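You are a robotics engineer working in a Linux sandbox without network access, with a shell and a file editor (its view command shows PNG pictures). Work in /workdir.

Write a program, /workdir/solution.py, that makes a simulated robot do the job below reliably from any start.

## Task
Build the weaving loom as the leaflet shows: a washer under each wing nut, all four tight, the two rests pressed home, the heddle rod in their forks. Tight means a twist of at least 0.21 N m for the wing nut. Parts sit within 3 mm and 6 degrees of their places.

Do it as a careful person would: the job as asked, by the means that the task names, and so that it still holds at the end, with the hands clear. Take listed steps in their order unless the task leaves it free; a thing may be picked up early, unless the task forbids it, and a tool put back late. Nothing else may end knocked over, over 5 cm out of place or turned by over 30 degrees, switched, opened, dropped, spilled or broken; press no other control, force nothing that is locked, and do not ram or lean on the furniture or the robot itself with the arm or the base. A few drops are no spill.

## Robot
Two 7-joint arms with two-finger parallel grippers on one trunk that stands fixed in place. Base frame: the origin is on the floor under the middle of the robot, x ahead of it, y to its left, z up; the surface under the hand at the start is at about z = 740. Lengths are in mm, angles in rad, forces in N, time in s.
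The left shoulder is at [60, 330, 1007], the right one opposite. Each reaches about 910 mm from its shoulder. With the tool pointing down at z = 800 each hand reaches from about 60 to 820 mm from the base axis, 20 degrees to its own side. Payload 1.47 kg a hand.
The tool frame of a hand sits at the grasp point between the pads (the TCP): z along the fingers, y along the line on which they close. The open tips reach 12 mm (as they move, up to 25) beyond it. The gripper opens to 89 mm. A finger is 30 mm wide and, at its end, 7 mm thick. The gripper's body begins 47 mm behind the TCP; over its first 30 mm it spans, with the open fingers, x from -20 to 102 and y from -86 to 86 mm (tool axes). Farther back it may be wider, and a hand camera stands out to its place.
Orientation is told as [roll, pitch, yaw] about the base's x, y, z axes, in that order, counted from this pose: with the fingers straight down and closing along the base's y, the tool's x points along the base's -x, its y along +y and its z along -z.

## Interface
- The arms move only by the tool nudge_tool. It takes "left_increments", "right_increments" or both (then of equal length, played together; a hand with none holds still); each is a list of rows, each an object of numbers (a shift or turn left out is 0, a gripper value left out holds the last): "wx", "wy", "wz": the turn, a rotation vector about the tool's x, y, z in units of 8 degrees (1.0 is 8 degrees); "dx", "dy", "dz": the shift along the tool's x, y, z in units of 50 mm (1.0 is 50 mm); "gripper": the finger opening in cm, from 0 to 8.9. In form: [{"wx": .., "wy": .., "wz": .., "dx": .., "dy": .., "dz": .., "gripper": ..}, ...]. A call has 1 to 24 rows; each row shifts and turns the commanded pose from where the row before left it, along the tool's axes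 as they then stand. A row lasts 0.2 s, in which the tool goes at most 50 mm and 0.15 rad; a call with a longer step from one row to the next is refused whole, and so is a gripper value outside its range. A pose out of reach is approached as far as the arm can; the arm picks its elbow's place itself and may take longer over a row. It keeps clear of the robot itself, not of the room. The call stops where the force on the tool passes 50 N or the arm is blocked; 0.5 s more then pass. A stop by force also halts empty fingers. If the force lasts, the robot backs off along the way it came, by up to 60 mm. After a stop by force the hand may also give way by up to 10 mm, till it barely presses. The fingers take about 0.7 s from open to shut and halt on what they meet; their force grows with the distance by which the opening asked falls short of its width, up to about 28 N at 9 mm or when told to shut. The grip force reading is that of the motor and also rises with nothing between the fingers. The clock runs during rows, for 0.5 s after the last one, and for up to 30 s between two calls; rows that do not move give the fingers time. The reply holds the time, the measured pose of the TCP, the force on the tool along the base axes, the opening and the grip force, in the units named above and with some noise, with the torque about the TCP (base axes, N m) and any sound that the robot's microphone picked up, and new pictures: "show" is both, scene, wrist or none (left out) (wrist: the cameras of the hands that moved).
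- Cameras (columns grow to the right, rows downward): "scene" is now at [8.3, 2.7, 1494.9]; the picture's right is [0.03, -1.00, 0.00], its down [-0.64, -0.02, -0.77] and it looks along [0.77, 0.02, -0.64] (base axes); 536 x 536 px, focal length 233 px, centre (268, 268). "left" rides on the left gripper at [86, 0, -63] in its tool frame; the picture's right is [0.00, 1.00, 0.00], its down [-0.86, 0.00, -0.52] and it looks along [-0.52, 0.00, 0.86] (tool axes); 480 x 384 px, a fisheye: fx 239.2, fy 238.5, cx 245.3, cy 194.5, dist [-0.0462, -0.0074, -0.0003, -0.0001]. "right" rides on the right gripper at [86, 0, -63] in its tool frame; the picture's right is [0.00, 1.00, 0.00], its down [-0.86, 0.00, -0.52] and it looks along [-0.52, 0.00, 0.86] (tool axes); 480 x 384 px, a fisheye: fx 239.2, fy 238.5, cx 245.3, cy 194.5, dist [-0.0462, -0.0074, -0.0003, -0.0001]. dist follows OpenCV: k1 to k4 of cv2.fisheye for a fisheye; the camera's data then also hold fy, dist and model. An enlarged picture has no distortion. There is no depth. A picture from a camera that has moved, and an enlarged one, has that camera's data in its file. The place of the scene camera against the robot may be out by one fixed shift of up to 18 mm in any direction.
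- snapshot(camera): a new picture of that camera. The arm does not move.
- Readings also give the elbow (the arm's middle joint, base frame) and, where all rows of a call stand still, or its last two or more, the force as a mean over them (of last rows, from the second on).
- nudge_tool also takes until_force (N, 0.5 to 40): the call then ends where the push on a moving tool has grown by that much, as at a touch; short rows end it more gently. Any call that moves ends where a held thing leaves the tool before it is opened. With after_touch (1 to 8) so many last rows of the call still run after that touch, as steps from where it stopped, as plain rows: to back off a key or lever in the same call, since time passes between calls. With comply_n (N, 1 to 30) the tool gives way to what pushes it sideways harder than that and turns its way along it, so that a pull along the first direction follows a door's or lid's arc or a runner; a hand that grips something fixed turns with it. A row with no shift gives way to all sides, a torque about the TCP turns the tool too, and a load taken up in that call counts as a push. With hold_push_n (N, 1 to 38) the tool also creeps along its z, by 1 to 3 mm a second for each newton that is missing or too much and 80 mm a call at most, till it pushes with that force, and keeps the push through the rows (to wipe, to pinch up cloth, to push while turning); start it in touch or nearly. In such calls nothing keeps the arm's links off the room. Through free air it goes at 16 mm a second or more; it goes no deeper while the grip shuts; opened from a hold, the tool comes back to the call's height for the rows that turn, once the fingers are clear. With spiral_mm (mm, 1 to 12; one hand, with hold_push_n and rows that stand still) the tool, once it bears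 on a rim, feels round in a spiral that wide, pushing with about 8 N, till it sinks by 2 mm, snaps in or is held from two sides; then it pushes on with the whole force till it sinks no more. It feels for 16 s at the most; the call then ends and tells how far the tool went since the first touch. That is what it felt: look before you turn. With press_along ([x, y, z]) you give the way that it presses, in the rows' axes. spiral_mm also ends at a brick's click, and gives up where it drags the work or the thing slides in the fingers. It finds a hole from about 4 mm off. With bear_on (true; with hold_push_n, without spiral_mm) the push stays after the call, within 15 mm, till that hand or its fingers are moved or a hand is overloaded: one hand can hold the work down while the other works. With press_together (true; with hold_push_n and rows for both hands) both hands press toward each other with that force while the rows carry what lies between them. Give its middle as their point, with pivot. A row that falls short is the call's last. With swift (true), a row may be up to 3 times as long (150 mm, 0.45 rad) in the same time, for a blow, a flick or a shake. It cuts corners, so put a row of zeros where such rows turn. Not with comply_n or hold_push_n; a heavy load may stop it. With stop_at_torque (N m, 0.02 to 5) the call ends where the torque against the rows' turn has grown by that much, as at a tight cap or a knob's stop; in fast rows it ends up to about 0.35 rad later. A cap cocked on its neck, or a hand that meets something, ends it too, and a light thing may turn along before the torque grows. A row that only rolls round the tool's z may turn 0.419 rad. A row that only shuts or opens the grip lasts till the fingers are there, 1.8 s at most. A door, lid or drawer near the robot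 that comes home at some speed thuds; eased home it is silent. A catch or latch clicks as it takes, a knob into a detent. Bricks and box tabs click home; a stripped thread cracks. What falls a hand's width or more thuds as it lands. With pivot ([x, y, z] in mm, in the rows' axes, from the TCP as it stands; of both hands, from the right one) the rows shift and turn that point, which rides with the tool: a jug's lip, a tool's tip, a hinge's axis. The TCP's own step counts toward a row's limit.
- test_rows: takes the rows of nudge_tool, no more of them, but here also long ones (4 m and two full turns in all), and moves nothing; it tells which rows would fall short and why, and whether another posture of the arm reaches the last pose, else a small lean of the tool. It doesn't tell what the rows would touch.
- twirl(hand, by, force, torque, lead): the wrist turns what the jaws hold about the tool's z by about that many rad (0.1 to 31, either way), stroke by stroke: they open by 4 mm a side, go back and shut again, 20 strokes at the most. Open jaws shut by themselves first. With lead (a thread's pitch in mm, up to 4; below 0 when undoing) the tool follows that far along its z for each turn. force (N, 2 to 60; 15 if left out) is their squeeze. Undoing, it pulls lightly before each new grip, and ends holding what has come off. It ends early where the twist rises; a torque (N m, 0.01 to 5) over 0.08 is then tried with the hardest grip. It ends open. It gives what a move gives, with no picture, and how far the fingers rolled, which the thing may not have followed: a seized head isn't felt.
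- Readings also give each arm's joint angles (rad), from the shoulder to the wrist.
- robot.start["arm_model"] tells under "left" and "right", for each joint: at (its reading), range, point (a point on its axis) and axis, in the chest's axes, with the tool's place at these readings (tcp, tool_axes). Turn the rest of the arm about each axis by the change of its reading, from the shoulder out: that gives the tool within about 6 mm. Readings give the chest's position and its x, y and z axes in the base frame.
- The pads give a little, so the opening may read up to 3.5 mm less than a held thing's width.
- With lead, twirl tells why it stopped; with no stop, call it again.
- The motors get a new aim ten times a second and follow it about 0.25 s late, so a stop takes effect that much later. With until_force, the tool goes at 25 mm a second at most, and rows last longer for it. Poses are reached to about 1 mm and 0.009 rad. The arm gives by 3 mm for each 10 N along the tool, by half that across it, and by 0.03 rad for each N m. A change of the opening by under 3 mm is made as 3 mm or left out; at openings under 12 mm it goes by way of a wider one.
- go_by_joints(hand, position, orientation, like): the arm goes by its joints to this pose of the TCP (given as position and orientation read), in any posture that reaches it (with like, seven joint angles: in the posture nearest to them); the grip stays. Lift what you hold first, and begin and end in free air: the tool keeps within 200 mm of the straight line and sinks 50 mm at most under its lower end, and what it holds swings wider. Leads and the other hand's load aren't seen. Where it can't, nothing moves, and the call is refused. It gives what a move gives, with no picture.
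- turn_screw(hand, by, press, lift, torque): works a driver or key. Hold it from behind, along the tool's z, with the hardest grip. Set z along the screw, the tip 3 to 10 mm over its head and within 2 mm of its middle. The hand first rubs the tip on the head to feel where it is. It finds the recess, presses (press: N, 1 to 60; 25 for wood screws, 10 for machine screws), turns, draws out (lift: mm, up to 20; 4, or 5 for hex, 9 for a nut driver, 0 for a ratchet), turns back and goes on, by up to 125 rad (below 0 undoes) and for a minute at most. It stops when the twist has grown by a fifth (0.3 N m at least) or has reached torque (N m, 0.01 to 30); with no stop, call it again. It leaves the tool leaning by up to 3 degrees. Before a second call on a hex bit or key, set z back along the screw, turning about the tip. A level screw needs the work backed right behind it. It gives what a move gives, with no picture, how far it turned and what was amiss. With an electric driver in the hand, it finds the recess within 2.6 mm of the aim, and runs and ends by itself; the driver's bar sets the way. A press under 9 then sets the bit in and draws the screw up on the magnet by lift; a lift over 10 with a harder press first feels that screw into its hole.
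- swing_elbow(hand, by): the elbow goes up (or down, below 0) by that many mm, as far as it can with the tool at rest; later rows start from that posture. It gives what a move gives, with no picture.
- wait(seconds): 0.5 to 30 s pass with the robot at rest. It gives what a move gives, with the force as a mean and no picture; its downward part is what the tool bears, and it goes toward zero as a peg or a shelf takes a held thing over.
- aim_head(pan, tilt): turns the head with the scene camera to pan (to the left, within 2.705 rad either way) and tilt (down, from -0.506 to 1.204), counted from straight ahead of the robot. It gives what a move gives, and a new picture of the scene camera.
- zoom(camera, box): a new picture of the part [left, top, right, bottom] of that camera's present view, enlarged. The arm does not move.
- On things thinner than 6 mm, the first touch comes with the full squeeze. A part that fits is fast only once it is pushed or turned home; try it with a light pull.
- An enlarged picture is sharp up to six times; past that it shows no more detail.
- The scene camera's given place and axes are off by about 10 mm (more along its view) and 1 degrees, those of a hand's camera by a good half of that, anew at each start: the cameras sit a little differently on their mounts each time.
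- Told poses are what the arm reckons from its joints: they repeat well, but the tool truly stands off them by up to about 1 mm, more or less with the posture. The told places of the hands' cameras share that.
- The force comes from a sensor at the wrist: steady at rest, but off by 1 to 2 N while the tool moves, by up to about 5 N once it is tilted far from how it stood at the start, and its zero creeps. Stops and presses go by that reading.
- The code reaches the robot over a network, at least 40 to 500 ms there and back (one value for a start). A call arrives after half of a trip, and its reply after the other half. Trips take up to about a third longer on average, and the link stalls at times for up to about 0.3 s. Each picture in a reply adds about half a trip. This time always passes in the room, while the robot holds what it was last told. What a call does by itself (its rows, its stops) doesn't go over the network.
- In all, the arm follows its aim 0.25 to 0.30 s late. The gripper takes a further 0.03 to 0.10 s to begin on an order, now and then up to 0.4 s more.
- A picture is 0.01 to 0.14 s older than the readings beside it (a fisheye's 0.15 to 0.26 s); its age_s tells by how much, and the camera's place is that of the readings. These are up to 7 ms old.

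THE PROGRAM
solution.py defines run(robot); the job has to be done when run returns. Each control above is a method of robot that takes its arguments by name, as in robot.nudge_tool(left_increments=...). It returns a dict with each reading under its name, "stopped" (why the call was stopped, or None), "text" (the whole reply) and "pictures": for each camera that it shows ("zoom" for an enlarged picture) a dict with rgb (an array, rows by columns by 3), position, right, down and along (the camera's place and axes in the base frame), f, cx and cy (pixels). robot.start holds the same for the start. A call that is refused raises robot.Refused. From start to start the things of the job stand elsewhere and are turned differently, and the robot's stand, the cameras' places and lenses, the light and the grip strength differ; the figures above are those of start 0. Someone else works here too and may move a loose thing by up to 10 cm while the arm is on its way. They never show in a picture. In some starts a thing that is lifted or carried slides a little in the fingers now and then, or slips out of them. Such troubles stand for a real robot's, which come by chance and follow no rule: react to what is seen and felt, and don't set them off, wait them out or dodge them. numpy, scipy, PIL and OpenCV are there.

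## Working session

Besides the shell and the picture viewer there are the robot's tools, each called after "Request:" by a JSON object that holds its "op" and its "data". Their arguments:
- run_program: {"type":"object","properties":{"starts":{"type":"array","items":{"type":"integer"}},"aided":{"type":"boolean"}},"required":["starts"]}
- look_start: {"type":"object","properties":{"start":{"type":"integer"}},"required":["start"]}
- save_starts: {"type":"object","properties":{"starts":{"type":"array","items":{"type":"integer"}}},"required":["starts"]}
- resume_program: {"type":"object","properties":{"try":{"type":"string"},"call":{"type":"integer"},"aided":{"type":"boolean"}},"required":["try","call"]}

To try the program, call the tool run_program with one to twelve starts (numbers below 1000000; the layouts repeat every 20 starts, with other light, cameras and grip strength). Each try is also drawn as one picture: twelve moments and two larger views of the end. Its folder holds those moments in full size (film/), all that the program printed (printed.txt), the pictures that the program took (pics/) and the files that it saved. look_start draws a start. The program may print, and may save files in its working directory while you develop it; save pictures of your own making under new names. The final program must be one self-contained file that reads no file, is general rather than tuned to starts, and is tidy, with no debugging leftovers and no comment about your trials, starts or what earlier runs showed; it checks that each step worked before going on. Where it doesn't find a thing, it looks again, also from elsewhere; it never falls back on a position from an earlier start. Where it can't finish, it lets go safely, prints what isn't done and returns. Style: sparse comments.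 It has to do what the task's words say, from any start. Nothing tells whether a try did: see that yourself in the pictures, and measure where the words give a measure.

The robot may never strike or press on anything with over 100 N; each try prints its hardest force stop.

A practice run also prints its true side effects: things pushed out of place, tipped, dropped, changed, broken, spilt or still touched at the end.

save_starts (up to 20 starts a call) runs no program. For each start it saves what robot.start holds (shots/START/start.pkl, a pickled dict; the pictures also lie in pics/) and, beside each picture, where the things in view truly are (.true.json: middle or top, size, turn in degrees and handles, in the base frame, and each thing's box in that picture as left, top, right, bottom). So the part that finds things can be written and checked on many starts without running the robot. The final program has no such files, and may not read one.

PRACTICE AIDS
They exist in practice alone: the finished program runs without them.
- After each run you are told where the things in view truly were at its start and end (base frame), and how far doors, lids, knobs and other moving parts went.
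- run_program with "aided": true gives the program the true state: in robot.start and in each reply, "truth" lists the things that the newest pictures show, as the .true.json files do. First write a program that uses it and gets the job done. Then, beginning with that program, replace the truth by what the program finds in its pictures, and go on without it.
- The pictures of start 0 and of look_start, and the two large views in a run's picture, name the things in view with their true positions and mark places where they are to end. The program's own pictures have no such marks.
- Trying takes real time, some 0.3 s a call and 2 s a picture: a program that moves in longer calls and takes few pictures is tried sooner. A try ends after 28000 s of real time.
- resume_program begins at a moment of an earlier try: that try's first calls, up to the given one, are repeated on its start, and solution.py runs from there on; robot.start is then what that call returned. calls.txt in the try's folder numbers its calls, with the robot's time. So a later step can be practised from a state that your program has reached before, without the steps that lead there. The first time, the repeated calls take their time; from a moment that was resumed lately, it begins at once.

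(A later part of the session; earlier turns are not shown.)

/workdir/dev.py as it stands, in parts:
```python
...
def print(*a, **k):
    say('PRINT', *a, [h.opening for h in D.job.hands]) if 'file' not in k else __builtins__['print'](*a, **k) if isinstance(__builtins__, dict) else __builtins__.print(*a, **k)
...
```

```bash
cd /workdir; ./lf 026_start228 440 2300 130 | grep -v 'inspect\|regard\|clasp\|gauge.*washer\|study\|^[0-9]* (<\|grip 0\|lower' | head -150
```

```text
452 grip 23 32.0
464 STEP check
477 refit v100 [0.5 0.8 0.] -0.0 met 0.74
477 audit [] built 8 [[0.6, -0.4], [0.1, -0.4]]
477 STEP start_nut 0
490 v104 met 0.82 <wing nut [608. -378. 757.9] yaw 171.5 tilt 116.0>
499 v106 met 0.55 <wing nut [688.3 -329.4 756.3] yaw -72.7 tilt 99.3>
507 v108 met 0.74 <wing nut [513.8 -437.5 747.2] yaw 39.5 tilt 90.3>
515 v110 met 0.67 <wing nut [739.4 -348.8 757.9] yaw -24.5 tilt 116.0>
538 grip 22.8 32.0
540 put <[607. -385. 796.] right c2.1 w32+9 p0/r-0->p74 [403. 25. 745.]>
554 STEP start_nut 0
586 refit v118 [-0.8 -1.1 0.] -0.0 met 0.78
596 P=4 T=0.12 [680.9 168.9 825.9] w 2.8 F [0.6 -0.2 2.7] M 0.03 J7 -1.175
603 P=4 T=0.12 [679.7 168.7 825.1] w 2.8 F [0.5 -0.9 2.8] M 0.03 J7 -1.173
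610 P=4 T=0.12 [680. 168.8 824.8] w 2.8 F [-0.2 -1.7 3.2] M 0.03 J7 -1.166
619 P=4 T=0.12 [680.2 170.2 823.9] w 2.8 F [-0.6 -1.3 2.8] M 0.04 J7 -1.168
626 P=4 T=0.12 [681. 172.2 823.8] w 2.8 F [1.5 0.7 3.4] M 0.03 J7 -1.173
632 P=4 T=0.12 [680.3 169. 823.4] w 2.8 F [1.9 0.7 3.6] M 0.04 J7 -1.161
640 P=4 T=0.12 [677.5 166.5 822.6] w 2.8 F [-2.3 -1.3 4.8] M 0.05 J7 -1.159
647 P=4 T=0.12 [680.3 169.9 822.3] w 2.8 F [-2.3 -0.9 5.] M 0.04 J7 -1.164
657 P=4 T=0.12 [681.9 172.8 821.6] w 2.8 F [0.7 2. 4.3] M 0.04 J7 -1.162
667 P=4 T=0.12 [680.7 169.4 821.3] w 2.8 F [2.1 0.7 3.3] M 0.04 J7 -1.155
679 P=4 T=0.12 [678.6 168.1 820.7] w 2.8 F [-0.8 -1.2 4.5] M 0.05 J7 -1.159
690  stopped in row 22 (left hand): the torque grew by the amount asked; 
690 P=4 T=0.12 [680.8 170.5 820.8] w 2.8 F [-0.3 -0.2 1.2] M -0.08 J7 -0.909
696 P=10 [681.7 169.7 821.] w 2.8 F [-4.7 0.8 10.2] M 0.15 J7 1.862
698 P=10 [682.6 169.9 821.] w 3.2 F [-2.8 0.8 10.5] M 0.36 J7 1.541
700 P=10 [683.3 169.6 820.7] w 3.2 F [-1.7 0.1 10.1] M 0.42 J7 1.45
700 tighten True [10.1 0.42] [-0.1 0.02]
704 STEP check
717 refit v121 [-2.7 6.3 0.] -3.4 met 0.86
717 audit [] built 9 [[-1.1, -5.7], [1.8, -5.6]]
717 STEP square
717 loosen_nuts
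728 refit v125 [0.1 -0. 0.] -0.2 met 0.75
728 gauge v125 wing nut 0 met 0.82 [-0. -0. -0.1]
743 P=10 [684.6 169.6 821.6] w 2.8 F [-4. 1.1 9.7] M -0.03 J7 -0.082
759 refit v127 [1.9 -0.4 0.] 0.2 met 0.92
759 gauge v127 wing nut 0 met 0.58 None
759 gauge v127 wing nut 0 met 0.58 None
759 audit ['<wing nut [685.7 170.1 786.6] yaw 74.2 tilt 0.0>'] built 8 [[-1.5, -5.8], [-0.2, -5.8]]
759 PRINT a wing nut is not in its place [88.8, 40.8]
759 survey
775 refit v131 [0.9 0. 0.] -0.1 met 0.96
796 refit v149 [-0.8 0.4 0.] 0.0 met 0.92
796 gauge v149 wing nut 0 met 0.58 None
796 audit [] built 8 [[-1.5, -6.3], [-0.6, -6.3]]
796 STEP square
796 slide_rail 0.00
817 grip 23 32.0
827 STEP check
841 refit v157 [-0.5 0.1 0.] 0.1 met 0.88
841 gauge v157 wing nut 0 met 0.86 [-0. -0.5 0.1]
841 audit [] built 9 [[-0.5, -0.0], [0.3, -0.0]]
841 STEP screw_on 0
850 refit v161 [-0.7 -0.4 0.] -0.1 met 0.88
850 gauge v161 wing nut 0 met 0.82 [-0. -0.2 0.1]
865  stopped in row 10 (left hand): the torque grew by the amount asked; 
865 P=4 T=0.12 [685.2 170.2 821.4] w 2.8 F [-1.4 0.8 0.6] M -0.11 J7 -1.215
870 P=10 [687.1 170.6 820.9] w 2.8 F [-4.7 0.6 10.7] M 0.17 J7 1.559
873 P=10 [687.8 170.5 821.] w 3.2 F [-2.4 0.9 10.] M 0.33 J7 1.243
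875 P=10 [688.9 170.4 821.] w 3.2 F [-1. 0.6 10.4] M 0.36 J7 1.152
875 tighten True [10.4 0.36] [0.3 -0.01]
878 STEP check
891 refit v163 [-0.5 5.1 0.] -2.6 met 0.76
891 audit [] built 9 [[-1.1, -1.7], [1.6, -1.7]]
891 STEP start_nut 1
906 v167 met 0.63 <wing nut [688.1 -329.2 756.1] yaw -73.0 tilt 98.0>
915 v169 met 0.75 <wing nut [513.8 -437.4 747.2] yaw 39.0 tilt 90.1>
929 PRINT a wing nut is not where it was [88.8, 88.8]
929 survey
942 refit v173 [1. -0.7 0.] -0.1 met 0.92
961 refit v191 [-0.9 0.4 0.] 0.0 met 0.78
961 audit [] built 9 [[-1.1, -1.8], [1.9, -1.8]]
961 STEP start_nut 1
979 v195 met 0.56 <wing nut [688.3 -328.9 756.3] yaw -73.0 tilt 99.3>
988 v197 met 0.78 <wing nut [513.9 -437.7 747.2] yaw 38.9 tilt 90.1>
996 v199 met 0.76 <wing nut [739.7 -348.7 758.] yaw -23.4 tilt 116.1>
1019 grip 22.8 32.0
1022 put <[743. -342. 797.] right c2.1 w32+9 p0/r-0->p75 [363. 25. 745.]>
1039 STEP start_nut 1
1069 refit v207 [0.4 0.4 0.] 0.3 met 0.70
1082 P=4 T=0.12 [659.5 -64.8 825.8] w 2.8 F [-0.6 -3.1 4.5] M 0.02 J7 1.22
1089 P=4 T=0.12 [659.9 -63.2 825.] w 2.8 F [0.1 -3. 3.6] M 0.03 J7 1.227
1096 P=4 T=0.12 [659.4 -63.2 824.3] w 2.8 F [-1.6 -2.7 3.9] M 0.04 J7 1.227
1103 P=4 T=0.12 [659.5 -62.4 824.2] w 2.8 F [-2.5 -1.5 5.1] M 0.03 J7 1.229
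1110 P=4 T=0.12 [660.3 -61.9 823.] w 2.8 F [-0.5 2.1 3.6] M 0.0 J7 1.227
1117 P=4 T=0.12 [659.2 -64.1 822.9] w 2.8 F [-0.7 1.7 3.6] M 0.04 J7 1.222
1124 P=4 T=0.12 [659.8 -64.3 822.4] w 2.8 F [-1.4 0.1 3.6] M 0.03 J7 1.229
1131 P=4 T=0.12 [659.9 -64. 821.6] w 2.8 F [0.4 -1.1 3.2] M 0.01 J7 1.229
1141 P=4 T=0.12 [659.9 -63.7 821.] w 2.8 F [-1.2 -1.7 3.8] M 0.03 J7 1.227
1150 P=4 T=0.12 [659.8 -63. 820.9] w 2.8 F [-2.4 -0.7 4.] M 0.04 J7 1.234
1161 P=4 T=0.12 [659.8 -62.9 820.6] w 2.8 F [-0.7 0.2 3.4] M 0.03 J7 1.229
1173  stopped in row 23 (right hand): the torque grew by the amount asked; 
1173 P=4 T=0.12 [659.6 -63.7 820.5] w 2.8 F [-0.3 1.5 1.9] M -0.1 J7 1.079
1179 P=10 [660. -63.4 821.2] w 2.8 F [-6.4 -2.4 11.] M 0.15 J7 -1.702
1181 P=10 [660.9 -62.9 821.1] w 3.2 F [-3.8 -1. 9.3] M 0.3 J7 -1.382
1183 P=10 [662.8 -63.3 821.1] w 3.2 F [-0.3 -0.9 9.2] M 0.33 J7 -1.216
1185 P=25 [663.1 -63.2 821.] w 3.2 F [-6.9 -4. 24.2] M 0.41 J7 -1.108
1185 tighten True [24.2 0.41] [0.6 0.]
1189 STEP start_nut 2
1204 grip 22.8 32.0
1206 put <[696. -328. 799.] right c2.5 w32+9 p0/r6->p67 [401. 122. 744.]>
1221 STEP start_nut 2
1253 refit v216 [0. 0. 0.] 0.0 met 0.02
1253 PRINT the frame is not where it was [88.8, 2.8]
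1253 put_back right
1267 survey
1290 refit v218 [16.1 6.5 0.] -7.1 met 0.75
1316 refit v236 [0.5 0.2 0.] 0.1 met 0.80
1316 audit [] built 10 [[-0.5, -1.0], [0.4, -1.0]]
1316 STEP start_nut 2
1332 v240 met 0.74 <wing nut [513.9 -437.8 747.2] yaw 39.0 tilt 90.3>
1344 v242 met 0.52 <wing nut [400.9 123.3 740.] yaw 49.9 tilt 0.0>
1381 refit v246 [-0.9 -0.4 0.] -0.1 met 0.78
1398 P=4 T=0.12 [536.7 205.3 825.8] w 2.8 F [-1.6 -1.4 3.1] M 0.03 J7 -1.26
1405 P=4 T=0.12 [537. 207.8 825.3] w 2.8 F [-1.9 -0.7 5.] M 0.05 J7 -1.269
1412 P=4 T=0.12 [539.2 209.1 824.5] w 2.8 F [-0.7 3.1 4.8] M 0.04 J7 -1.258
1419 P=4 T=0.12 [537.4 207.3 823.9] w 2.8 F [0.1 1.9 3.9] M 0.05 J7 -1.246
1426 P=4 T=0.12 [537.5 206.4 823.2] w 2.8 F [-0.8 1.4 3.3] M 0.02 J7 -1.251
1433 P=4 T=0.12 [537.3 205.9 823.5] w 2.8 F [-0.8 -0.2 5.2] M 0.06 J7 -1.244
1440 P=4 T=0.12 [537.6 207.2 822.4] w 2.8 F [-1.8 -2.2 4.7] M 0.04 J7 -1.246
1447 P=4 T=0.12 [538.6 209.1 821.9] w 2.8 F [0.6 2.9 2.3] M 0.05 J7 -1.241
1457 P=4 T=0.12 [537.8 208.2 821.5] w 2.8 F [1.4 2. 2.3] M 0.06 J7 -1.246
1466 P=4 T=0.12 [537.2 205.6 821.4] w 2.8 F [-0.1 -0.1 3.5] M 0.06 J7 -1.239
1476 P=4 T=0.12 [537.2 205.9 820.9] w 2.8 F [-1.8 -2.2 4.] M 0.05 J7 -1.243
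1488  stopped in row 22 (left hand): the torque grew by the amount asked; 
1488 P=4 T=0.12 [537.8 207.8 820.5] w 2.8 F [-0.2 0.3 0.9] M -0.06 J7 -1.025
1494 P=10 [538.2 207.3 821.1] w 2.8 F [-5.6 1.1 9.6] M 0.11 J7 1.869
1497 P=10 [539.5 206.9 821.] w 2.8 F [-2.3 0.3 9.9] M 0.27 J7 1.536
1499 P=10 [540.2 207. 821.] w 3.2 F [-1.9 0.1 9.6] M 0.45 J7 1.293
1499 tighten True [9.6 0.45] [0.5 0.01]
1502 STEP start_nut 3
1502 (None True) 3.7s
1502 make_room ..
1518 v249 met 0.47 <rest [709. -377.2 757.2] yaw 132.6 tilt 90.2> <rest [658. -353.4 761.8] yaw 85.8 tilt 0.0>
1518 push <wing nut [513.9 -437.8 747.2] yaw 39.0 tilt 90.3> right [528.3 -411.2 775.2] [509.9 -429.6 775.2]
1544 v251 met 0.35 <wing nut [513.2 -447.7 740.] yaw -103.1 tilt 0.0>
1558 grip 22.8 32.0
1560 put <[513. -448. 793.] right c0.2 w32+9 p0/r0->p-0 [365. 20. 740.]>
1574 STEP start_nut 3
1601 refit v259 [0. 0. 0.] -0.0 met 0.35
1601 PRINT the frame is not where it was [2.8, 40.5]
1601 put_back left
1614 survey
1628 refit v261 [-2.2 -2.3 0.] -3.6 met 0.94
1651 refit v279 [-1.1 0.3 0.] 0.0 met 0.70
1651 audit [] built 11 [[-1.2, -0.9], [0.0, -0.9]]
1651 STEP start_nut 3
```

```bash
cd /workdir; ls old; grep -n -A32 'def grip_anew' old/job.py | head -80; ls runs | sed 's/_start.*//' | uniq -c | tail -12
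```

```text
bench.py
bench_021.py
dev.py
dry.py
geom.py
hand.py
job.py
job_021.py
parts.py
plan.py
see.py
work.py
work_021.py
333:    def grip_anew(self, hand, axis, height):
334-        """Lets go of the wings, goes back by half a turn if the wrist has room for that, and pinches them again."""
335-        hand.aim = hand.pose
336-        back = frame(rz(yaw_of(hand.pose)) @ np.diag([1, -1, -1]), np.r_[axis, height])
337-        count = 8 * (hand.winding < -0.3)
338-        poses = [hand.aim] + [back @ frame(rz(-np.pi * k / 8)) for k in range(count + 1)]
339-        hand.insist(hand.follow(poses, pause=2, openings={0: AROUND_NUT, len(poses) + 1: 0}))
340-        if not 1.5 < hand.opening < 4:
341-            raise Lost('the wings of a nut are not between the fingers')
342-
343-    def screw_on(self, corner, hand=None):
344-        """Runs a nut down by half turns until it bears on the washer, and then tightens it."""
345-        hand = hand or self.pinch_nut(corner)
346-        thing, axis, seat = self.mounted(nut, corner), self.stud_tops()[corner][:2], self.place(nut, corner)[2, 3]
347-        gap = min(thing.T[2, 3] - seat, 5.5)
348-        for _ in range(20):
349-            start = hand.winding
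350-            stopped = hand.follow(hand.rolled(min(start + 2.8, np.pi), 0.41 if gap > 1.8 else 0.14), hold_push_n=4, stop_at_torque=SEATED)
351-            gap = max(gap - (start - hand.winding) / 6, 0)
352-            thing.T = frame(rz(yaw_of(hand.pose)), np.r_[axis, seat + gap])
353-            self.mount(thing, corner)
354-            self.grip_anew(hand, axis, seat + gap + PINCH_Z)
355-            if stopped and gap < 2.5 and self.tighten(hand):
356-                thing.T, thing.fast = frame(rz(yaw_of(hand.pose)), np.r_[axis, seat]), True
357-                self.mount(thing, corner)
358-                return self.let_go(hand, AROUND_NUT, 30)
359-        raise Trouble('a wing nut does not get tight')
360-
361-    def tighten(self, hand):
362-        """Turns the pinched nut on while pressing the frame to the board; tells whether the twist rose as it should."""
363-        hand.follow([hand.aim] * 4, hold_push_n=20)
364-        stopped = hand.follow(hand.rolled(min(1.4, hand.winding + 2.8), 0.04), hold_push_n=20, stop_at_torque=TIGHT)
365-        hand.aim = hand.pose
      1 015
      8 016
      1 017
      1 018
      1 019
      1 020
     12 021
      1 022
     12 023
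     12 024
     12 025
     12 026
```

```bash
cd /workdir; for r in 020 021 022 023 024; do for d in runs/${r}_*; do n=$(grep -c 'hold_push_n=4' $d/dev.log); [ $n -gt 20 ] && echo -n "$d:$n "; done; done; echo; grep -l 'verbose' runs/*/solution.py | wc -l; grep -h 'D.verbose *= *True' runs/*/solution.py | sort | uniq -c; ./lf 025_start209 0 9999 150 | sed -n 1,60p
```

```text
runs/024_start160:61 
60
     24             D.verbose = True
0 STEP begin
47 (<[570. -175. 757.] right c0.8 w18+14 p-0/r0->p0 [560. 170. 755.]> True) 0.7s
63 inspect v28 r <washer [569.2 -175.5 756.7] yaw -0.0 tilt 0.0> d [-0.3 -0.5 0.7 0. 0. 0.] met 0.85
63 clasp <[569. -175. 758.] right c0.5 w18+14 p-0/r-0->p0 [560. 170. 755.]>
70 lower -0.32 miss [-0.34 0.76] F [0.2 -0.2 -0.2] w 31.6
71 grip 9.1 18.0
73 regard v29 r w 18.0 [0.3 -0. 21.] yaw 0.1 tilt 179.7 d [-0.1 0. 0.5 0.3 0.2 0.] met 0.98
81 lower -0.85 miss [-0.32 0.34] F [0.2 -0.2 0.] w 18.0
89 inspect v30 r <washer [559.8 170.3 748.4] yaw 0.0 tilt 0.0> d [0.1 0.1 -0.6 -0. -0. 0.] met 0.96
96 lower 0.88 miss [-0.56 -0.17] F [0.7 -0.9 0.8] w 24.0
98 P=20 [562. 174.8 778.3] w 24.4 F [-9. -3.4 16.8] M -0.08 J7 1.23
99 P=20 [564.2 174.7 778.5] w 18.0 F [-8.4 -4.4 18.9] M -0.04 J7 1.236
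101 RESULT P20 t17.4 p0.6: w 18.0->17.2 g2.4 z1.2 held 0.1 still 0.7 v31
104 lower 2.08 miss [-0.06 0.23] F [0. -1.4 3.5] w 17.2
111 inspect v34 r <washer [559.8 173.6 748.9] yaw 0.0 tilt 0.0> d [0. 3.3 0.5 0. 0. -0.] met 0.79
117 lower -0.11 miss [0.14 0.93] F [-0.1 -0.6 0.6] w 24.0
119 P=20 [560.8 176.8 773.6] w 24.8 F [-4.3 -3.7 18.4] M -0.01 J7 0.777
121 P=20 [562.7 177.3 775.3] w 10.4 F [-2.8 -3.2 20.3] M -0.01 J7 0.778
123  stopped in row 6 (right hand): the held thing left the tool; 
124 RESULT P20 t14 p0: w 10.4->14.0 g0.3 z1.0 held 0.0 still 0.8 v35
127 lower 1.49 miss [-0.16 0.13] F [0.6 0. 1.2] w 14.4
134 inspect v38 r <washer [559.8 173.6 748.9] yaw 0.0 tilt 0.0> d [0. 0. 0. 0. 0. 0.] met 0.12
134 inspect v40 r <washer [559.2 179.1 748.4] yaw -0.0 tilt 0.0> d [-0.1 0. -0.5 0. -0. 0.] met 0.94
142 lower 0.78 miss [0.17 0.59] F [0.8 -1. 1.] w 24.4
144 P=20 [563.2 183.8 778.2] w 25.2 F [-9.3 -4.6 18.1] M -0.07 J7 1.237
145 P=20 [565.4 182.9 778.3] w 15.2 F [-7.7 -5.8 18.6] M -0.06 J7 1.237
147 RESULT P20 t14 p0.6: w 15.2->14.4 g1.6 z1.0 held 0.0 still 0.6 v41
149 lower 2.08 miss [-0.13 0.29] F [0.9 -0.7 3.] w 14.4
157 inspect v44 r <washer [559.6 181.6 749.2] yaw -0.0 tilt 0.0> d [0.4 2.5 0.8 -0. 0. -0.] met 0.79
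161 lower -0.01 miss [-0.4 -0.03] F [0.3 -0.2 0.5] w 24.4
163 P=20 [559.4 182.1 774.6] w 25.2 F [-5.4 -5.2 19.] M -0.02 J7 0.792
165 P=20 [562.7 184. 775.] w 9.2 F [-3. -4.6 20.7] M 0.01 J7 0.796
167 RESULT P20 t9 p0: w 9.2->8.8 g0.3 z0.7 held 0.1 still 0.4 v45
169 lower 1.39 miss [-0.1 0.47] F [0.6 0. 0.6] w 8.8
176 inspect v48 r <washer [560.2 183.8 748.6] yaw -0.0 tilt 0.0> d [0.6 2.1 -0.6 -0. -0. 0.] met 0.95
184 lower 1.08 miss [-0.25 -0.07] F [1. -0.5 1.2] w 24.0
185 P=20 [562.2 188.2 778.5] w 24.4 F [-9.3 -3.9 16.6] M -0.07 J7 1.237
187 P=20 [564.3 186.1 778.1] w 9.6 F [-8.3 -5.2 17.7] M -0.07 J7 1.236
189 RESULT P20 t9 p0.6: w 9.6->9.2 g1.9 z0.8 held 0.1 still 0.2 v49
191 lower 2.28 miss [0.05 0.13] F [1.1 -1.1 2.4] w 9.2
198 inspect v52 r <washer [560.2 183.8 748.6] yaw -0.0 tilt 0.0> d [0. 0. 0. 0. 0. 0.] met 0.09
198 inspect v54 r <washer [556.6 189.3 749.] yaw -0.0 tilt 0.0> d [0. 0.1 0.1 0. 0. -0.] met 0.79
207 lower -0.21 miss [-0.11 0.25] F [0.2 0. 0.6] w 24.0
209 P=35 [556.8 191.9 774.] w 25.6 F [-7.5 -5.9 31.1] M -0.05 J7 0.799
210  stopped in row 2 (right hand): the held thing left the tool; 
210 P=35 [557.6 191.2 776.] w 14.4 F [0. -0.1 0.5] M -0.01 J7 0.803
212 RESULT P35 t17.4 p0: w 14.4->17.6 g0.4 z1.7 held 0.1 still 0.8 v55
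214 lower 1.39 miss [-0.01 0.25] F [0.3 0.2 0.9] w 17.6
219 inspect v58 r <washer [557.3 188.5 748.9] yaw -0.0 tilt 0.0> d [0.7 -0.9 -0.1 0. -0. 0.] met 0.78
226 lower -0.38 miss [-0.7 0.71] F [0.5 0. 0.] w 5.2
227 P=5 [557.4 189.6 775.5] w 4.8 F [-1.8 -1.6 7.4] M -0.02 J7 0.799
230 P=5 [530.1 189.7 775.4] w 5.2 F [2. -1.1 8.2] M 0.0 J7 0.829
233 inspect v59 r <washer [529.7 188.4 748.8] yaw -0.0 tilt 0.0> d [2.4 -0. -0.1 -0. 0. -0.] met 0.79
233 RESULT slide 5 [-27.59 -0.04 -0.11]
233 END real 994 cpu 20
grep: runs/022_start0/dev.log: No such file or directory
bash: [: -gt: unary operator expected
```

```bash
cd /workdir; cat t_show.py t_st.py devview.py; sed -n 1,330p geom.py | grep -n 'def \|^class' ; python3 t_show.py 4 026_start222:131,135,136,137 026_start228:127,149,157,121
```

```text
from devview import *
ims=[]
for a in sys.argv[2:]:
    run,ids=a.split(':'); ids=eval('['+ids+']'); show('runs/'+run,ids,'tmp/w.png',nc=len(ids),size=320)
    im=cv2.imread('tmp/w.png')[...,::-1]; ims+=[im[:,320*k:320*k+320] for k in range(len(ids))]
tile(ims,int(sys.argv[1]),'tmp/v.png')
from devview import *
run=sys.argv[1]; t=float(sys.argv[2]); kind=KINDS[sys.argv[3]]
V,W=views_of('runs/'+run)
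ids=[i for i,d in V.items() if d['time']<=t+0.5][-2:]
print(ids)
views=[getview(V[i]) for i in ids]
b=bench_of(V[ids[-1]]['world'])
mid=views[0].on_plane(views[0].size/2,770)
old=min(b.all(kind),key=lambda t:np.linalg.norm(t.middle-mid)); b.things.remove(old); P=old.points
print('old',old.T[:3,3].round(1))
found=b.search(views,kind,1,P.min(0)[:2]-15,np.ptp(P,axis=0)[:2]+30)
print('found',[(t.T[:3,3].round(1),t.T[2,2]) for t in found])
for t in found:
    be,sure=b.best_pose(views,kind,t.middle,[t],guesses=[t.T]); print(be.T[:3,3].round(1),be.T[2,2],sure)
    known=b.near(t.middle,90,[t])
    print([round(agreement(v,be,known),2) for v in views], b.fit(views,be,[1,1,1,1,1,1],1.2,[t])[1], b.height_over_support(be,[t]))
ims=[]
for v in views:
    im=v.rgb.copy()
    for q,o in zip(*edge_points(v.behind([u for u in b.things if u not in found and u.gap(be.middle)[0]<200]),be.kind.shape,be.T,7)[3:6:2]):
        cv2.circle(im,tuple(int(a) for a in q.round()),1,(255,0,0) if o else (0,255,0),-1)
    ims.append(cv2.resize(im,(480,480)))
tile(ims,2,'tmp/v.png')
from devfit import *
from plan import *
import sys
KINDS={k.name:k for k in (rail,beam,rod,washer,nut,rest,holders)}
def getview(d):
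    d=dict(d); d['rgb']=cv2.imdecode(d['jpg'],1); return unkeep(d)
def views_of(run):
    L=load(run); return {d['id']:d for d in L if d['tag']=='view'},[d for d in L if d['tag']=='world']
def bench_of(world):
    b=Bench.__new__(Bench); b.things=[Thing(KINDS[k],T,bu) for k,T,bu in world]; b.holders=b.things[0]; return b
def show(run,ids,name='tmp/v.png',nc=3,size=420,overlay=True):
    V,W=views_of(run); ims=[]
    for i in ids:
        v=getview(V[i]); after=[w for w in W if w['id']>i]; world=after[0]['world'] if after else V[i]['world']
        b=bench_of(world)
        im=v.rgb.copy()
        if overlay:
            for t in b.things:
                if v.inside(v.project(t.points)).any() and apply(inv(v.T),t.points)[:,2].min()>5:
                    for q,o in zip(*edge_points(v.behind([u for u in b.things if u is not t and u.gap(t.middle)[0]<200]),t.kind.shape,t.T,7)[3:6:2]):
                        cv2.circle(im,tuple(int(a) for a in q.round()),1,(255,0,0) if o else (0,255,0),-1)
        im=cv2.resize(im,(size,size*im.shape[0]//im.shape[1]),interpolation=cv2.INTER_AREA); cv2.putText(im,str(i),(4,18),0,0.6,(255,255,0),2); ims.append(im)
    tile(ims,nc,name)
if __name__=='__main__':
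    show('runs/'+sys.argv[1],eval(sys.argv[2]),nc=int(sys.argv[3]) if len(sys.argv)>3 else 3,size=int(sys.argv[4]) if len(sys.argv)>4 else 420,overlay=len(sys.argv)<6)
10:class Trouble(Exception):
14:class Lost(Trouble):
18:class Refusal(Trouble):
22:def unit(v):
27:def turn(vec):
31:def rz(a):
35:def yaw_of(T):
39:def heading(along):
44:def angle_of(R):
48:def frame(R=None, p=(0, 0, 0)):
56:def shifted(T, by):
60:def inv(T):
64:def apply(T, P):
68:def wrap(a, period=2 * np.pi):
72:def box(x, y, z):
76:def ring(r, z, x=0.0, y=0.0, n=32):
81:def lathe(profile, x=0.0, y=0.0, n=32):
85:def prism(outline_xz, half_y):
89:class Shape:
92:    def __init__(self, parts, rims=(), tint=None, only=None):
119:    def blocks(self, eye, P, reach=1.0, grow=-0.03):
133:    def surface(self, spacing):
145:    def gap(self, P):
150:class View:
153:    def __init__(self, pic, fix=np.eye(4), cast=(0, 0)):
165:    def behind(self, things):
171:    def hues(self, uv):
175:    def bend(self, t):
178:    def pixels(self, Q):
184:    def project(self, P):
187:    def rays(self, uv):
195:    def on_plane(self, uv, z):
199:    def inside(self, uv, margin=2):
202:    def sees(self, P):
209:    def scale(self, P):
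215:def sample(image, uv):
223:def edge_points(view, shape, T, step=5.0, creases=True):
253:def find_edges(view, uv, normal, outline, reach, tint=None):
276:def warm(c):
280:def dark(c):
284:def nudged(T, x):
289:def fit(place, spread, reach, step=4.0, rounds=6, tinted=1.0):
313:        def misses(x):
328:def refine(views, shape, T, spread, reach, **how):
```

View /workdir/tmp/v.png

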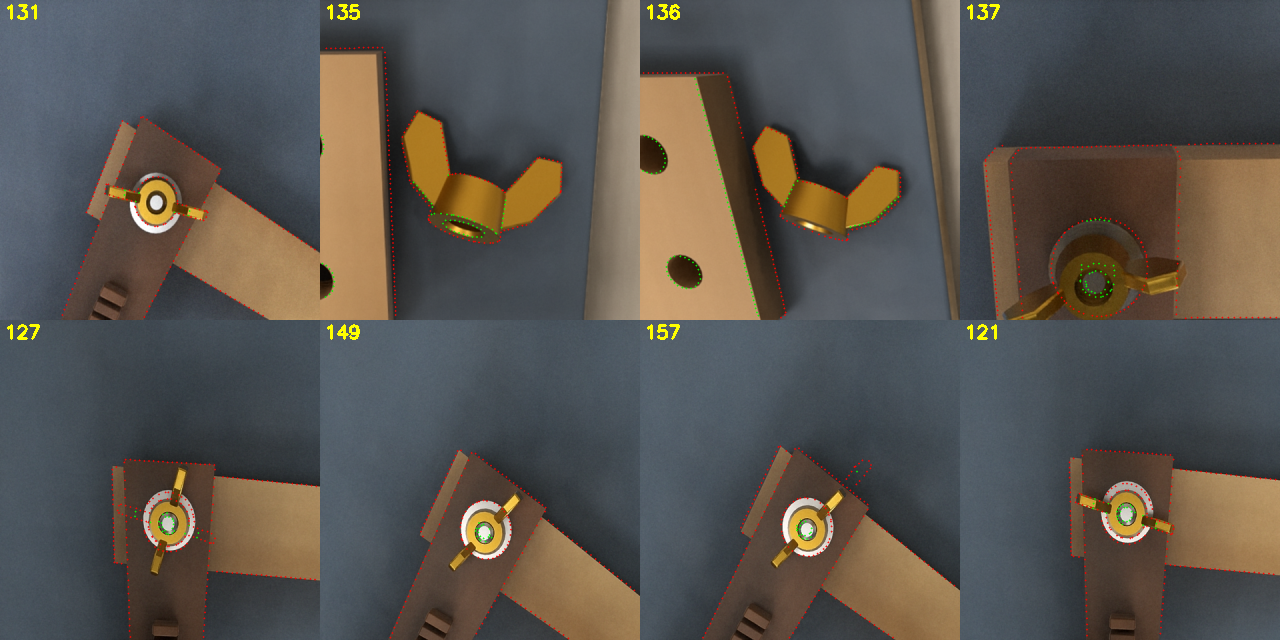

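```bash
cd /workdir; ./lf 026_start223 640 1440 130 | grep -v 'inspect\|regard\|clasp\|gauge.*washer.*met [01].[6-9]\|study\|^[0-9]* (<\|grip 0\|lower\|P=4' | head -90
```

```text
714  stopped in row 23 (left hand): the torque grew by the amount asked; 
720 P=10 [725.8 346.5 822.4] w 2.8 F [-2.7 0.5 9.5] M 0.09 J7 1.822
723 P=10 [725.9 346.4 822.3] w 2.8 F [-1.7 0.2 9.4] M 0.27 J7 1.501
725 P=10 [727. 346.4 822.] w 3.1 F [-2.2 0.3 10.7] M 0.41 J7 1.248
725 tighten True [10.7 0.41] [-0.1 0.02]
728 STEP check
742 refit v156 [-3.4 5.1 0.] -2.7 met 0.81
742 gauge v156 washer 2 met 1.00 [0.3 0.4 0.3]
742 gauge v156 washer 1 met 1.00 [0.1 0.6 0.3]
742 gauge v156 washer 3 met 1.00 [0.2 0.4 0.2]
742 audit [] built 9 [[-0.6, -4.5], [1.9, -4.4]]
742 STEP square
742 loosen_nuts
754 refit v160 [0.6 -0. 0.] -0.2 met 0.79
754 gauge v160 wing nut 0 met 0.62 [-0. 0. -0.2]
770 P=10 [730.1 346.6 821.6] w 2.8 F [1.8 0.8 10.1] M -0.01 J7 -0.29
785 refit v162 [-0. 0. 0.] 0.0 met 0.09
785 PRINT the frame is not where it was [88.9, 40.2]
785 survey
803 refit v166 [-0. 0. 0.] 0.0 met 0.14
803 find_frame ..
803 refit v166 [-1.8 5.5 0.] -0.0 met 0.94
829 refit v184 [0.7 -0.1 0.] 0.1 met 0.74
829 gauge v184 washer 2 met 1.00 [0.8 -0.7 0.3]
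829 gauge v184 washer 1 met 1.00 [-0.3 -0.1 0.2]
829 gauge v184 washer 3 met 1.00 [-0.5 0.4 0.2]
829 gauge v184 wing nut 0 met 0.54 None
829 gauge v184 wing nut 0 met 0.54 None
829 audit ['<wing nut [728.3 346.5 786.8] yaw 79.0 tilt 0.0>'] built 8 [[-0.7, -2.2], [-1.6, -2.2]]
829 STEP square
829 slide_rail 0.00
849 grip 23 31.8
863 STEP check
876 refit v192 [0.2 -0.1 0.] 0.0 met 0.45
876 PRINT the frame is not where it was [88.9, 88.9]
876 survey
892 refit v196 [-1.6 2.7 0.] -0.4 met 0.71
914 refit v214 [0. 0. 0.] 0.3 met 0.59
914 gauge v214 washer 0 met 0.19 None
914 gauge v214 washer 2 met 1.00 [-0.3 0.1 0.4]
914 gauge v214 washer 1 met 0.11 None
914 gauge v214 washer 3 met 1.00 [-0.2 0.4 0.3]
914 audit ['<washer [731.2 345.8 785.] yaw 0.0 tilt 0.0>', '<washer [731.1 109.8 785.] yaw 0.0 tilt 0.0>'] built 6 [[-6.8, -1.7], 
914 STEP put_washer 0
914 PRINT a washer is missing [88.9, 88.9]
914 survey
939 refit v218 [-2.2 -0.2 0.] -0.3 met 0.74
956 refit v236 [0.8 0.2 0.] 0.3 met 0.58
956 gauge v236 washer 2 met 1.00 [-0.5 -0.1 0.4]
956 gauge v236 washer 3 met 1.00 [-0.1 0.4 0.4]
956 audit [] built 6 [[-5.2, -1.4], [-6.8, -1.4]]
956 STEP put_washer 0
956 PRINT a washer is missing [88.9, 88.9]
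956 survey
980 refit v240 [-1.8 -0.4 0.] -0.3 met 0.79
999 refit v258 [0.4 0.4 0.] 0.3 met 0.67
999 gauge v258 washer 2 met 1.00 [-0.4 0.2 0.3]
999 gauge v258 washer 3 met 1.00 [-0.2 0.5 0.3]
999 audit [] built 6 [[-4.0, -1.7], [-5.1, -1.7]]
999 STEP put_washer 0
999 PRINT a washer is missing [88.9, 88.9]
999 survey
1023 refit v262 [-4.9 -0.2 0.] -0.3 met 0.95
1044 refit v280 [0.5 0.1 0.] 0.1 met 0.69
1044 gauge v280 washer 2 met 1.00 [-0.5 -0.6 0.3]
1044 gauge v280 washer 3 met 1.00 [-0.1 0.2 0.2]
1044 gauge v280 washer 1 met 1.00 [0.5 0.5 0.3]
1044 gauge v280 wing nut 0 met 0.83 [0.1 -0. -0.4]
1044 audit [] built 9 [[0.3, -1.6], [-0.2, -1.6]]
1044 STEP screw_on 0
1058 refit v284 [0.4 0.9 0.] -0.2 met 0.81
1058 gauge v284 wing nut 0 met 0.50 [0.2 -0.4 -0.6]
1067  stopped in row 6 (left hand): the torque grew by the amount asked; 
1071 P=10 [726.2 346.4 821.6] w 2.8 F [-2.7 -0.1 9.7] M 0.11 J7 1.78
1074 P=10 [726.7 346.4 821.4] w 3.1 F [-1.6 -0.1 10.5] M 0.31 J7 1.459
1076 P=10 [727. 346.5 821.3] w 3.1 F [-1.7 -0.3 10.5] M 0.39 J7 1.295
1076 tighten True [10.5 0.39] [-0.4 0.01]
1079 STEP check
1092 refit v286 [-0.4 1.2 0.] -1.1 met 0.85
1092 gauge v286 washer 2 met 1.00 [0.2 -0. 0.3]
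1092 gauge v286 washer 3 met 1.00 [-0.6 0.1 0.2]
1092 gauge v286 washer 1 met 1.00 [0.6 0.6 0.2]
1092 audit [] built 9 [[-0.8, -3.4], [1.5, -3.4]]
1092 STEP square
1092 loosen_nuts
1101 refit v290 [0. -0.2 0.] -0.1 met 0.75
1101 gauge v290 wing nut 0 met 0.63 [-0.1 -0.1 -0.3]
1116 P=10 [728. 346.7 821.2] w 2.8 F [-2.9 0.4 10.7] M -0.02 J7 -0.216
1132 refit v292 [3. -1.7 0.] 1.4 met 0.71
1132 gauge v292 washer 2 met 1.00 [0.7 -0.5 0.2]
```

```bash
cd /workdir; ls runs/026_start224/pics | head -8; python3 - <<'E'
import cv2, numpy as np, glob
fs=sorted(glob.glob('runs/026_start224/pics/*.png'))[:5]
ims=[cv2.resize(cv2.imread(f),(384,320)) for f in fs]
while len(ims)<6: ims.append(ims[0]*0)
cv2.imwrite('tmp/v.png',np.vstack([np.hstack(ims[:3]),np.hstack(ims[3:])])); print(fs)
E
sed -n 150,330p geom.py
```

```text
000_left.json
000_left.png
000_right.json
000_right.png
000_scene.json
000_scene.png
004_left.json
004_left.png
['runs/026_start224/pics/000_left.png', 'runs/026_start224/pics/000_right.png', 'runs/026_start224/pics/000_scene.png', 'runs/026_start224/pics/004_left.png', 'runs/026_start224/pics/008_right.png']
class View:
    """A picture with its camera; fix is the camera's true pose in its told frame."""

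    def __init__(self, pic, fix=np.eye(4), cast=(0, 0)):
        self.rgb, self.cast = np.asarray(pic['rgb']), cast
        axes = np.stack([pic['right'], pic['down'], pic['along']], 1)
        self.told = frame(Rot.from_matrix(axes).as_matrix(), pic['position'])
        self.T = self.told @ fix
        self.f = np.array([pic['f'], pic.get('fy', pic['f'])])
        self.c = np.array([pic['cx'], pic['cy']]) - 0.5
        self.k = np.asarray(pic['dist']) if pic.get('model') == 'fisheye' else None
        self.size = np.array(self.rgb.shape[1::-1])
        self.smooth = cv2.GaussianBlur(self.rgb.astype(np.float32), (0, 0), 0.8)
        self.hidden_by, self.margin = [], 1.5

    def behind(self, things):
        """The same view, told that these things may hide others."""
        view = copy(self)
        view.hidden_by = self.hidden_by + [(t.kind.shape, t.T) for t in things]
        return view

    def hues(self, uv):
        """Red over green and green over blue at these pixels, as logarithms, less those of the board."""
        return -np.diff(np.log(sample(self.smooth, uv) + 6), axis=-1) - self.cast

    def bend(self, t):
        return t * (1 + sum(k * t ** (2 * i + 2) for i, k in enumerate(self.k)))

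    def pixels(self, Q):
        if self.k is None:
            return self.c + self.f * Q[..., :2] / np.maximum(Q[..., 2:], 1e-3)
        r = np.linalg.norm(Q[..., :2], axis=-1, keepdims=True) + 1e-9
        return self.c + self.f * Q[..., :2] / r * self.bend(np.minimum(np.arctan2(r, Q[..., 2:]), 1.5))

    def project(self, P):
        return self.pixels(apply(inv(self.T), P))

    def rays(self, uv):
        q = (np.asarray(uv, float) - self.c) / self.f
        if self.k is not None:
            r = np.linalg.norm(q, axis=-1, keepdims=True) + 1e-9
            t = np.linspace(0, 1.5, 300)
            q = q / r * np.tan(np.interp(r, self.bend(t), t))
        return unit(np.concatenate([q, np.ones_like(q[..., :1])], -1)) @ self.T[:3, :3].T

    def on_plane(self, uv, z):
        d = self.rays(uv)
        return self.T[:3, 3] + d * (z - self.T[2, 3]) / np.minimum(d[..., 2:], -1e-3)

    def inside(self, uv, margin=2):
        return ((uv > margin) & (uv < self.size - 1 - margin)).all(-1)

    def sees(self, P):
        ok, eye = self.inside(self.project(P)), self.T[:3, 3]
        for k, (shape, T) in enumerate(self.hidden_by):
            back, ends = inv(T), P[ok] + 3 * (k > 0) * unit(eye - P[ok])
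            ok[ok] = ~shape.blocks(apply(back, eye), apply(back, ends), grow=self.margin)
        return ok

    def scale(self, P):
        """Pixels per mm at P."""
        q = apply(inv(self.T), P)
        return self.f[0] / (q[2] if self.k is None else np.linalg.norm(q))


def sample(image, uv):
    flat = uv.reshape(-1, 2).astype(np.float32)
    rows = np.zeros((-(-len(flat) // 1024) * 1024, 2), np.float32)
    rows[:len(flat)] = flat
    out = cv2.remap(image, rows.reshape(-1, 1024, 2), None, cv2.INTER_LINEAR, borderMode=cv2.BORDER_REPLICATE)
    return out.reshape(len(rows), -1)[:len(flat)].reshape(uv.shape[:-1] + image.shape[2:])


def edge_points(view, shape, T, step=5.0, creases=True):
    """Points on the edges of the shape that the view shows: edge, share along it, picture normal, on the outline."""
    eye = apply(inv(T), view.T[:3, 3])
    A, B = shape.V[shape.E[:, 0]], shape.V[shape.E[:, 1]]
    to_eye = unit(eye - A)
    f1, f2 = (shape.n1 * to_eye).sum(1), (shape.n2 * to_eye).sum(1)
    border = (f1 > 0) != (f2 > 0)
    crease = shape.sharp & (np.minimum(f1, f2) > 0.2) & ((shape.owner < 0) | creases)
    e = np.flatnonzero(border | crease)
    length = np.linalg.norm(view.project(apply(T, A[e])) - view.project(apply(T, B[e])), axis=1)
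    count = np.minimum(length, 1500) / step
    marks = np.cumsum(count)
    at = np.arange(0.5, marks[-1]) if len(e) else np.zeros(0)
    k = np.searchsorted(marks, at)
    e, t = e[k], 1 - (marks[k] - at) / count[k]
    P = A[e] + t[:, None] * (B[e] - A[e])
    raised = P + (shape.owner[e] < 0)[:, None] * shape.n1[e]
    keep = view.sees(apply(T, P))
    keep[keep] = ~shape.blocks(eye, raised[keep])
    e, t, P = e[keep], t[keep], P[keep]
    uv = view.project(apply(T, P))
    along = unit(view.project(apply(T, P + 0.1 * unit(B[e] - A[e]))) - uv)
    normal = np.stack([along[:, 1], -along[:, 0]], 1)
    outward = view.project(apply(T, P + 0.1 * unit(P - shape.centres[shape.owner[e]]))) - uv
    normal *= np.where((normal * outward).sum(1) < 0, -1, 1)[:, None]
    outline = border[e] & ~shape.blocks(eye, P, reach=3.0)
    keep = np.ones(len(P), bool) if shape.only is None else shape.only(P, outline)
    return e[keep], t[keep], P[keep], uv[keep], normal[keep], outline[keep]


def find_edges(view, uv, normal, outline, reach, tint=None):
    """The offset along each normal to the picture's edge, and that edge's weight."""
    s = np.arange(-reach - 1.5, reach + 1.51, 0.5)
    along = np.stack([-normal[:, 1], normal[:, 0]], 1)
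    at = uv[:, None, None] + s[None, :, None, None] * normal[:, None, None] \
        + np.array([-1.5, 0, 1.5])[None, None, :, None] * along[:, None, None]
    colour = sample(view.smooth, at).mean(2)
    slope = np.linalg.norm(colour[:, 2:] - colour[:, :-2], axis=2)
    score = slope / (colour[:, 1:-1].mean(2) + 40)
    if tint is not None:
        level = tint(colour)
        fall = np.pad(level[:, :-4] - level[:, 4:], ((0, 0), (1, 1)), 'edge')
        score = np.where(outline[:, None], score * np.clip(fall / 0.15, 0.02, 1), score)
    s = s[1:-1]
    peak = (slope[:, 1:-1] >= slope[:, :-2]) & (slope[:, 1:-1] > slope[:, 2:])
    best = (np.sqrt(score[:, 1:-1]) * peak * np.exp(-0.5 * (s[1:-1] / reach) ** 2)).argmax(1) + 1
    i = np.arange(len(uv))
    a, b, c = slope[i, best - 1], slope[i, best], slope[i, best + 1]
    shift = np.clip(0.25 * (a - c) / np.minimum(a - 2 * b + c, -1e-6), -0.5, 0.5)
    weight = np.clip((score[i, best] - 0.02) / 0.1, 0, 1) * peak[i, best - 1]
    return s[best] + shift, weight


def warm(c):
    return np.log((c[..., 0] + 8) / (c[..., 2] + 8))


def dark(c):
    return -np.log(c.mean(-1) + 8)


def nudged(T, x):
    """T shifted by x[:3] (mm) and turned about its own origin by x[3:6] (0.01 rad), both in the outer axes."""
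    return frame(turn(np.asarray(x[3:6]) / 100) @ T[:3, :3], T[:3, 3] + x[:3])


def fit(place, spread, reach, step=4.0, rounds=6, tinted=1.0):
    """Fits x, which starts at 0 with that spread, so that the shapes of place(x) meet the pictures' edges.

    place(x) lists (view, shape, pose); tinted is the share of the rounds that heed the shapes' colours.
    Returns x and the share of the edges that were met.
    """
    spread = np.maximum(np.asarray(spread, float), 1e-4)
    x = np.zeros(len(spread))
    met = 0.0
    for done in np.minimum(np.arange(rounds) / max(rounds - 2, 1), 1):
        found, total = [], 0.0
        for k, (view, shape, T) in enumerate(place(x)):
            P, uv, normal, outline = edge_points(view, shape, T, step)[2:]
            if len(P) < 4:
                continue
            wide = np.clip(reach * view.scale(apply(T, P.mean(0))), 2, 70) ** (1 - done) * 2 ** done
            offset, weight = find_edges(view, uv, normal, outline, wide, shape.tint if done < 1.01 * tinted else None)
            share = np.where(outline, 1.0, 0.5)
            found.append((k, P, uv + offset[:, None] * normal, normal, weight * share, np.full(len(P), wide / 4)))
            total += share.sum()
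        if not found:
            return x, 0.0
        weight, width = (np.concatenate([f[i] for f in found]) for i in (4, 5))

        def misses(x):
            items = place(x)
            return np.concatenate([((items[k][0].project(apply(items[k][2], P)) - at) * normal).sum(1)
                                   for k, P, at, normal, _, _ in found])

        r, x0 = misses(x), x.copy()
        J = np.stack([(misses(x + 1e-2 * e) - r) / 1e-2 for e in np.eye(len(x))], 1)
        for _ in range(6):
            now = r + J @ (x - x0)
            w = weight / (1 + (now / width) ** 2) / (3 * width) ** 2
            x = x - np.linalg.solve(J.T @ (w[:, None] * J) + np.diag(spread ** -2), J.T @ (w * now) + x / spread ** 2)
        met = (np.minimum(3 * weight, 1) * np.where(weight > 0, 1, 0) * (np.abs(r + J @ (x - x0)) < 1.3)).sum() / len(weight)
    return x, met


def refine(views, shape, T, spread, reach, **how):
    x, met = fit(lambda x: [(v, shape, nudged(T, x)) for v in views], spread, reach, **how)
    return nudged(T, x), met
```

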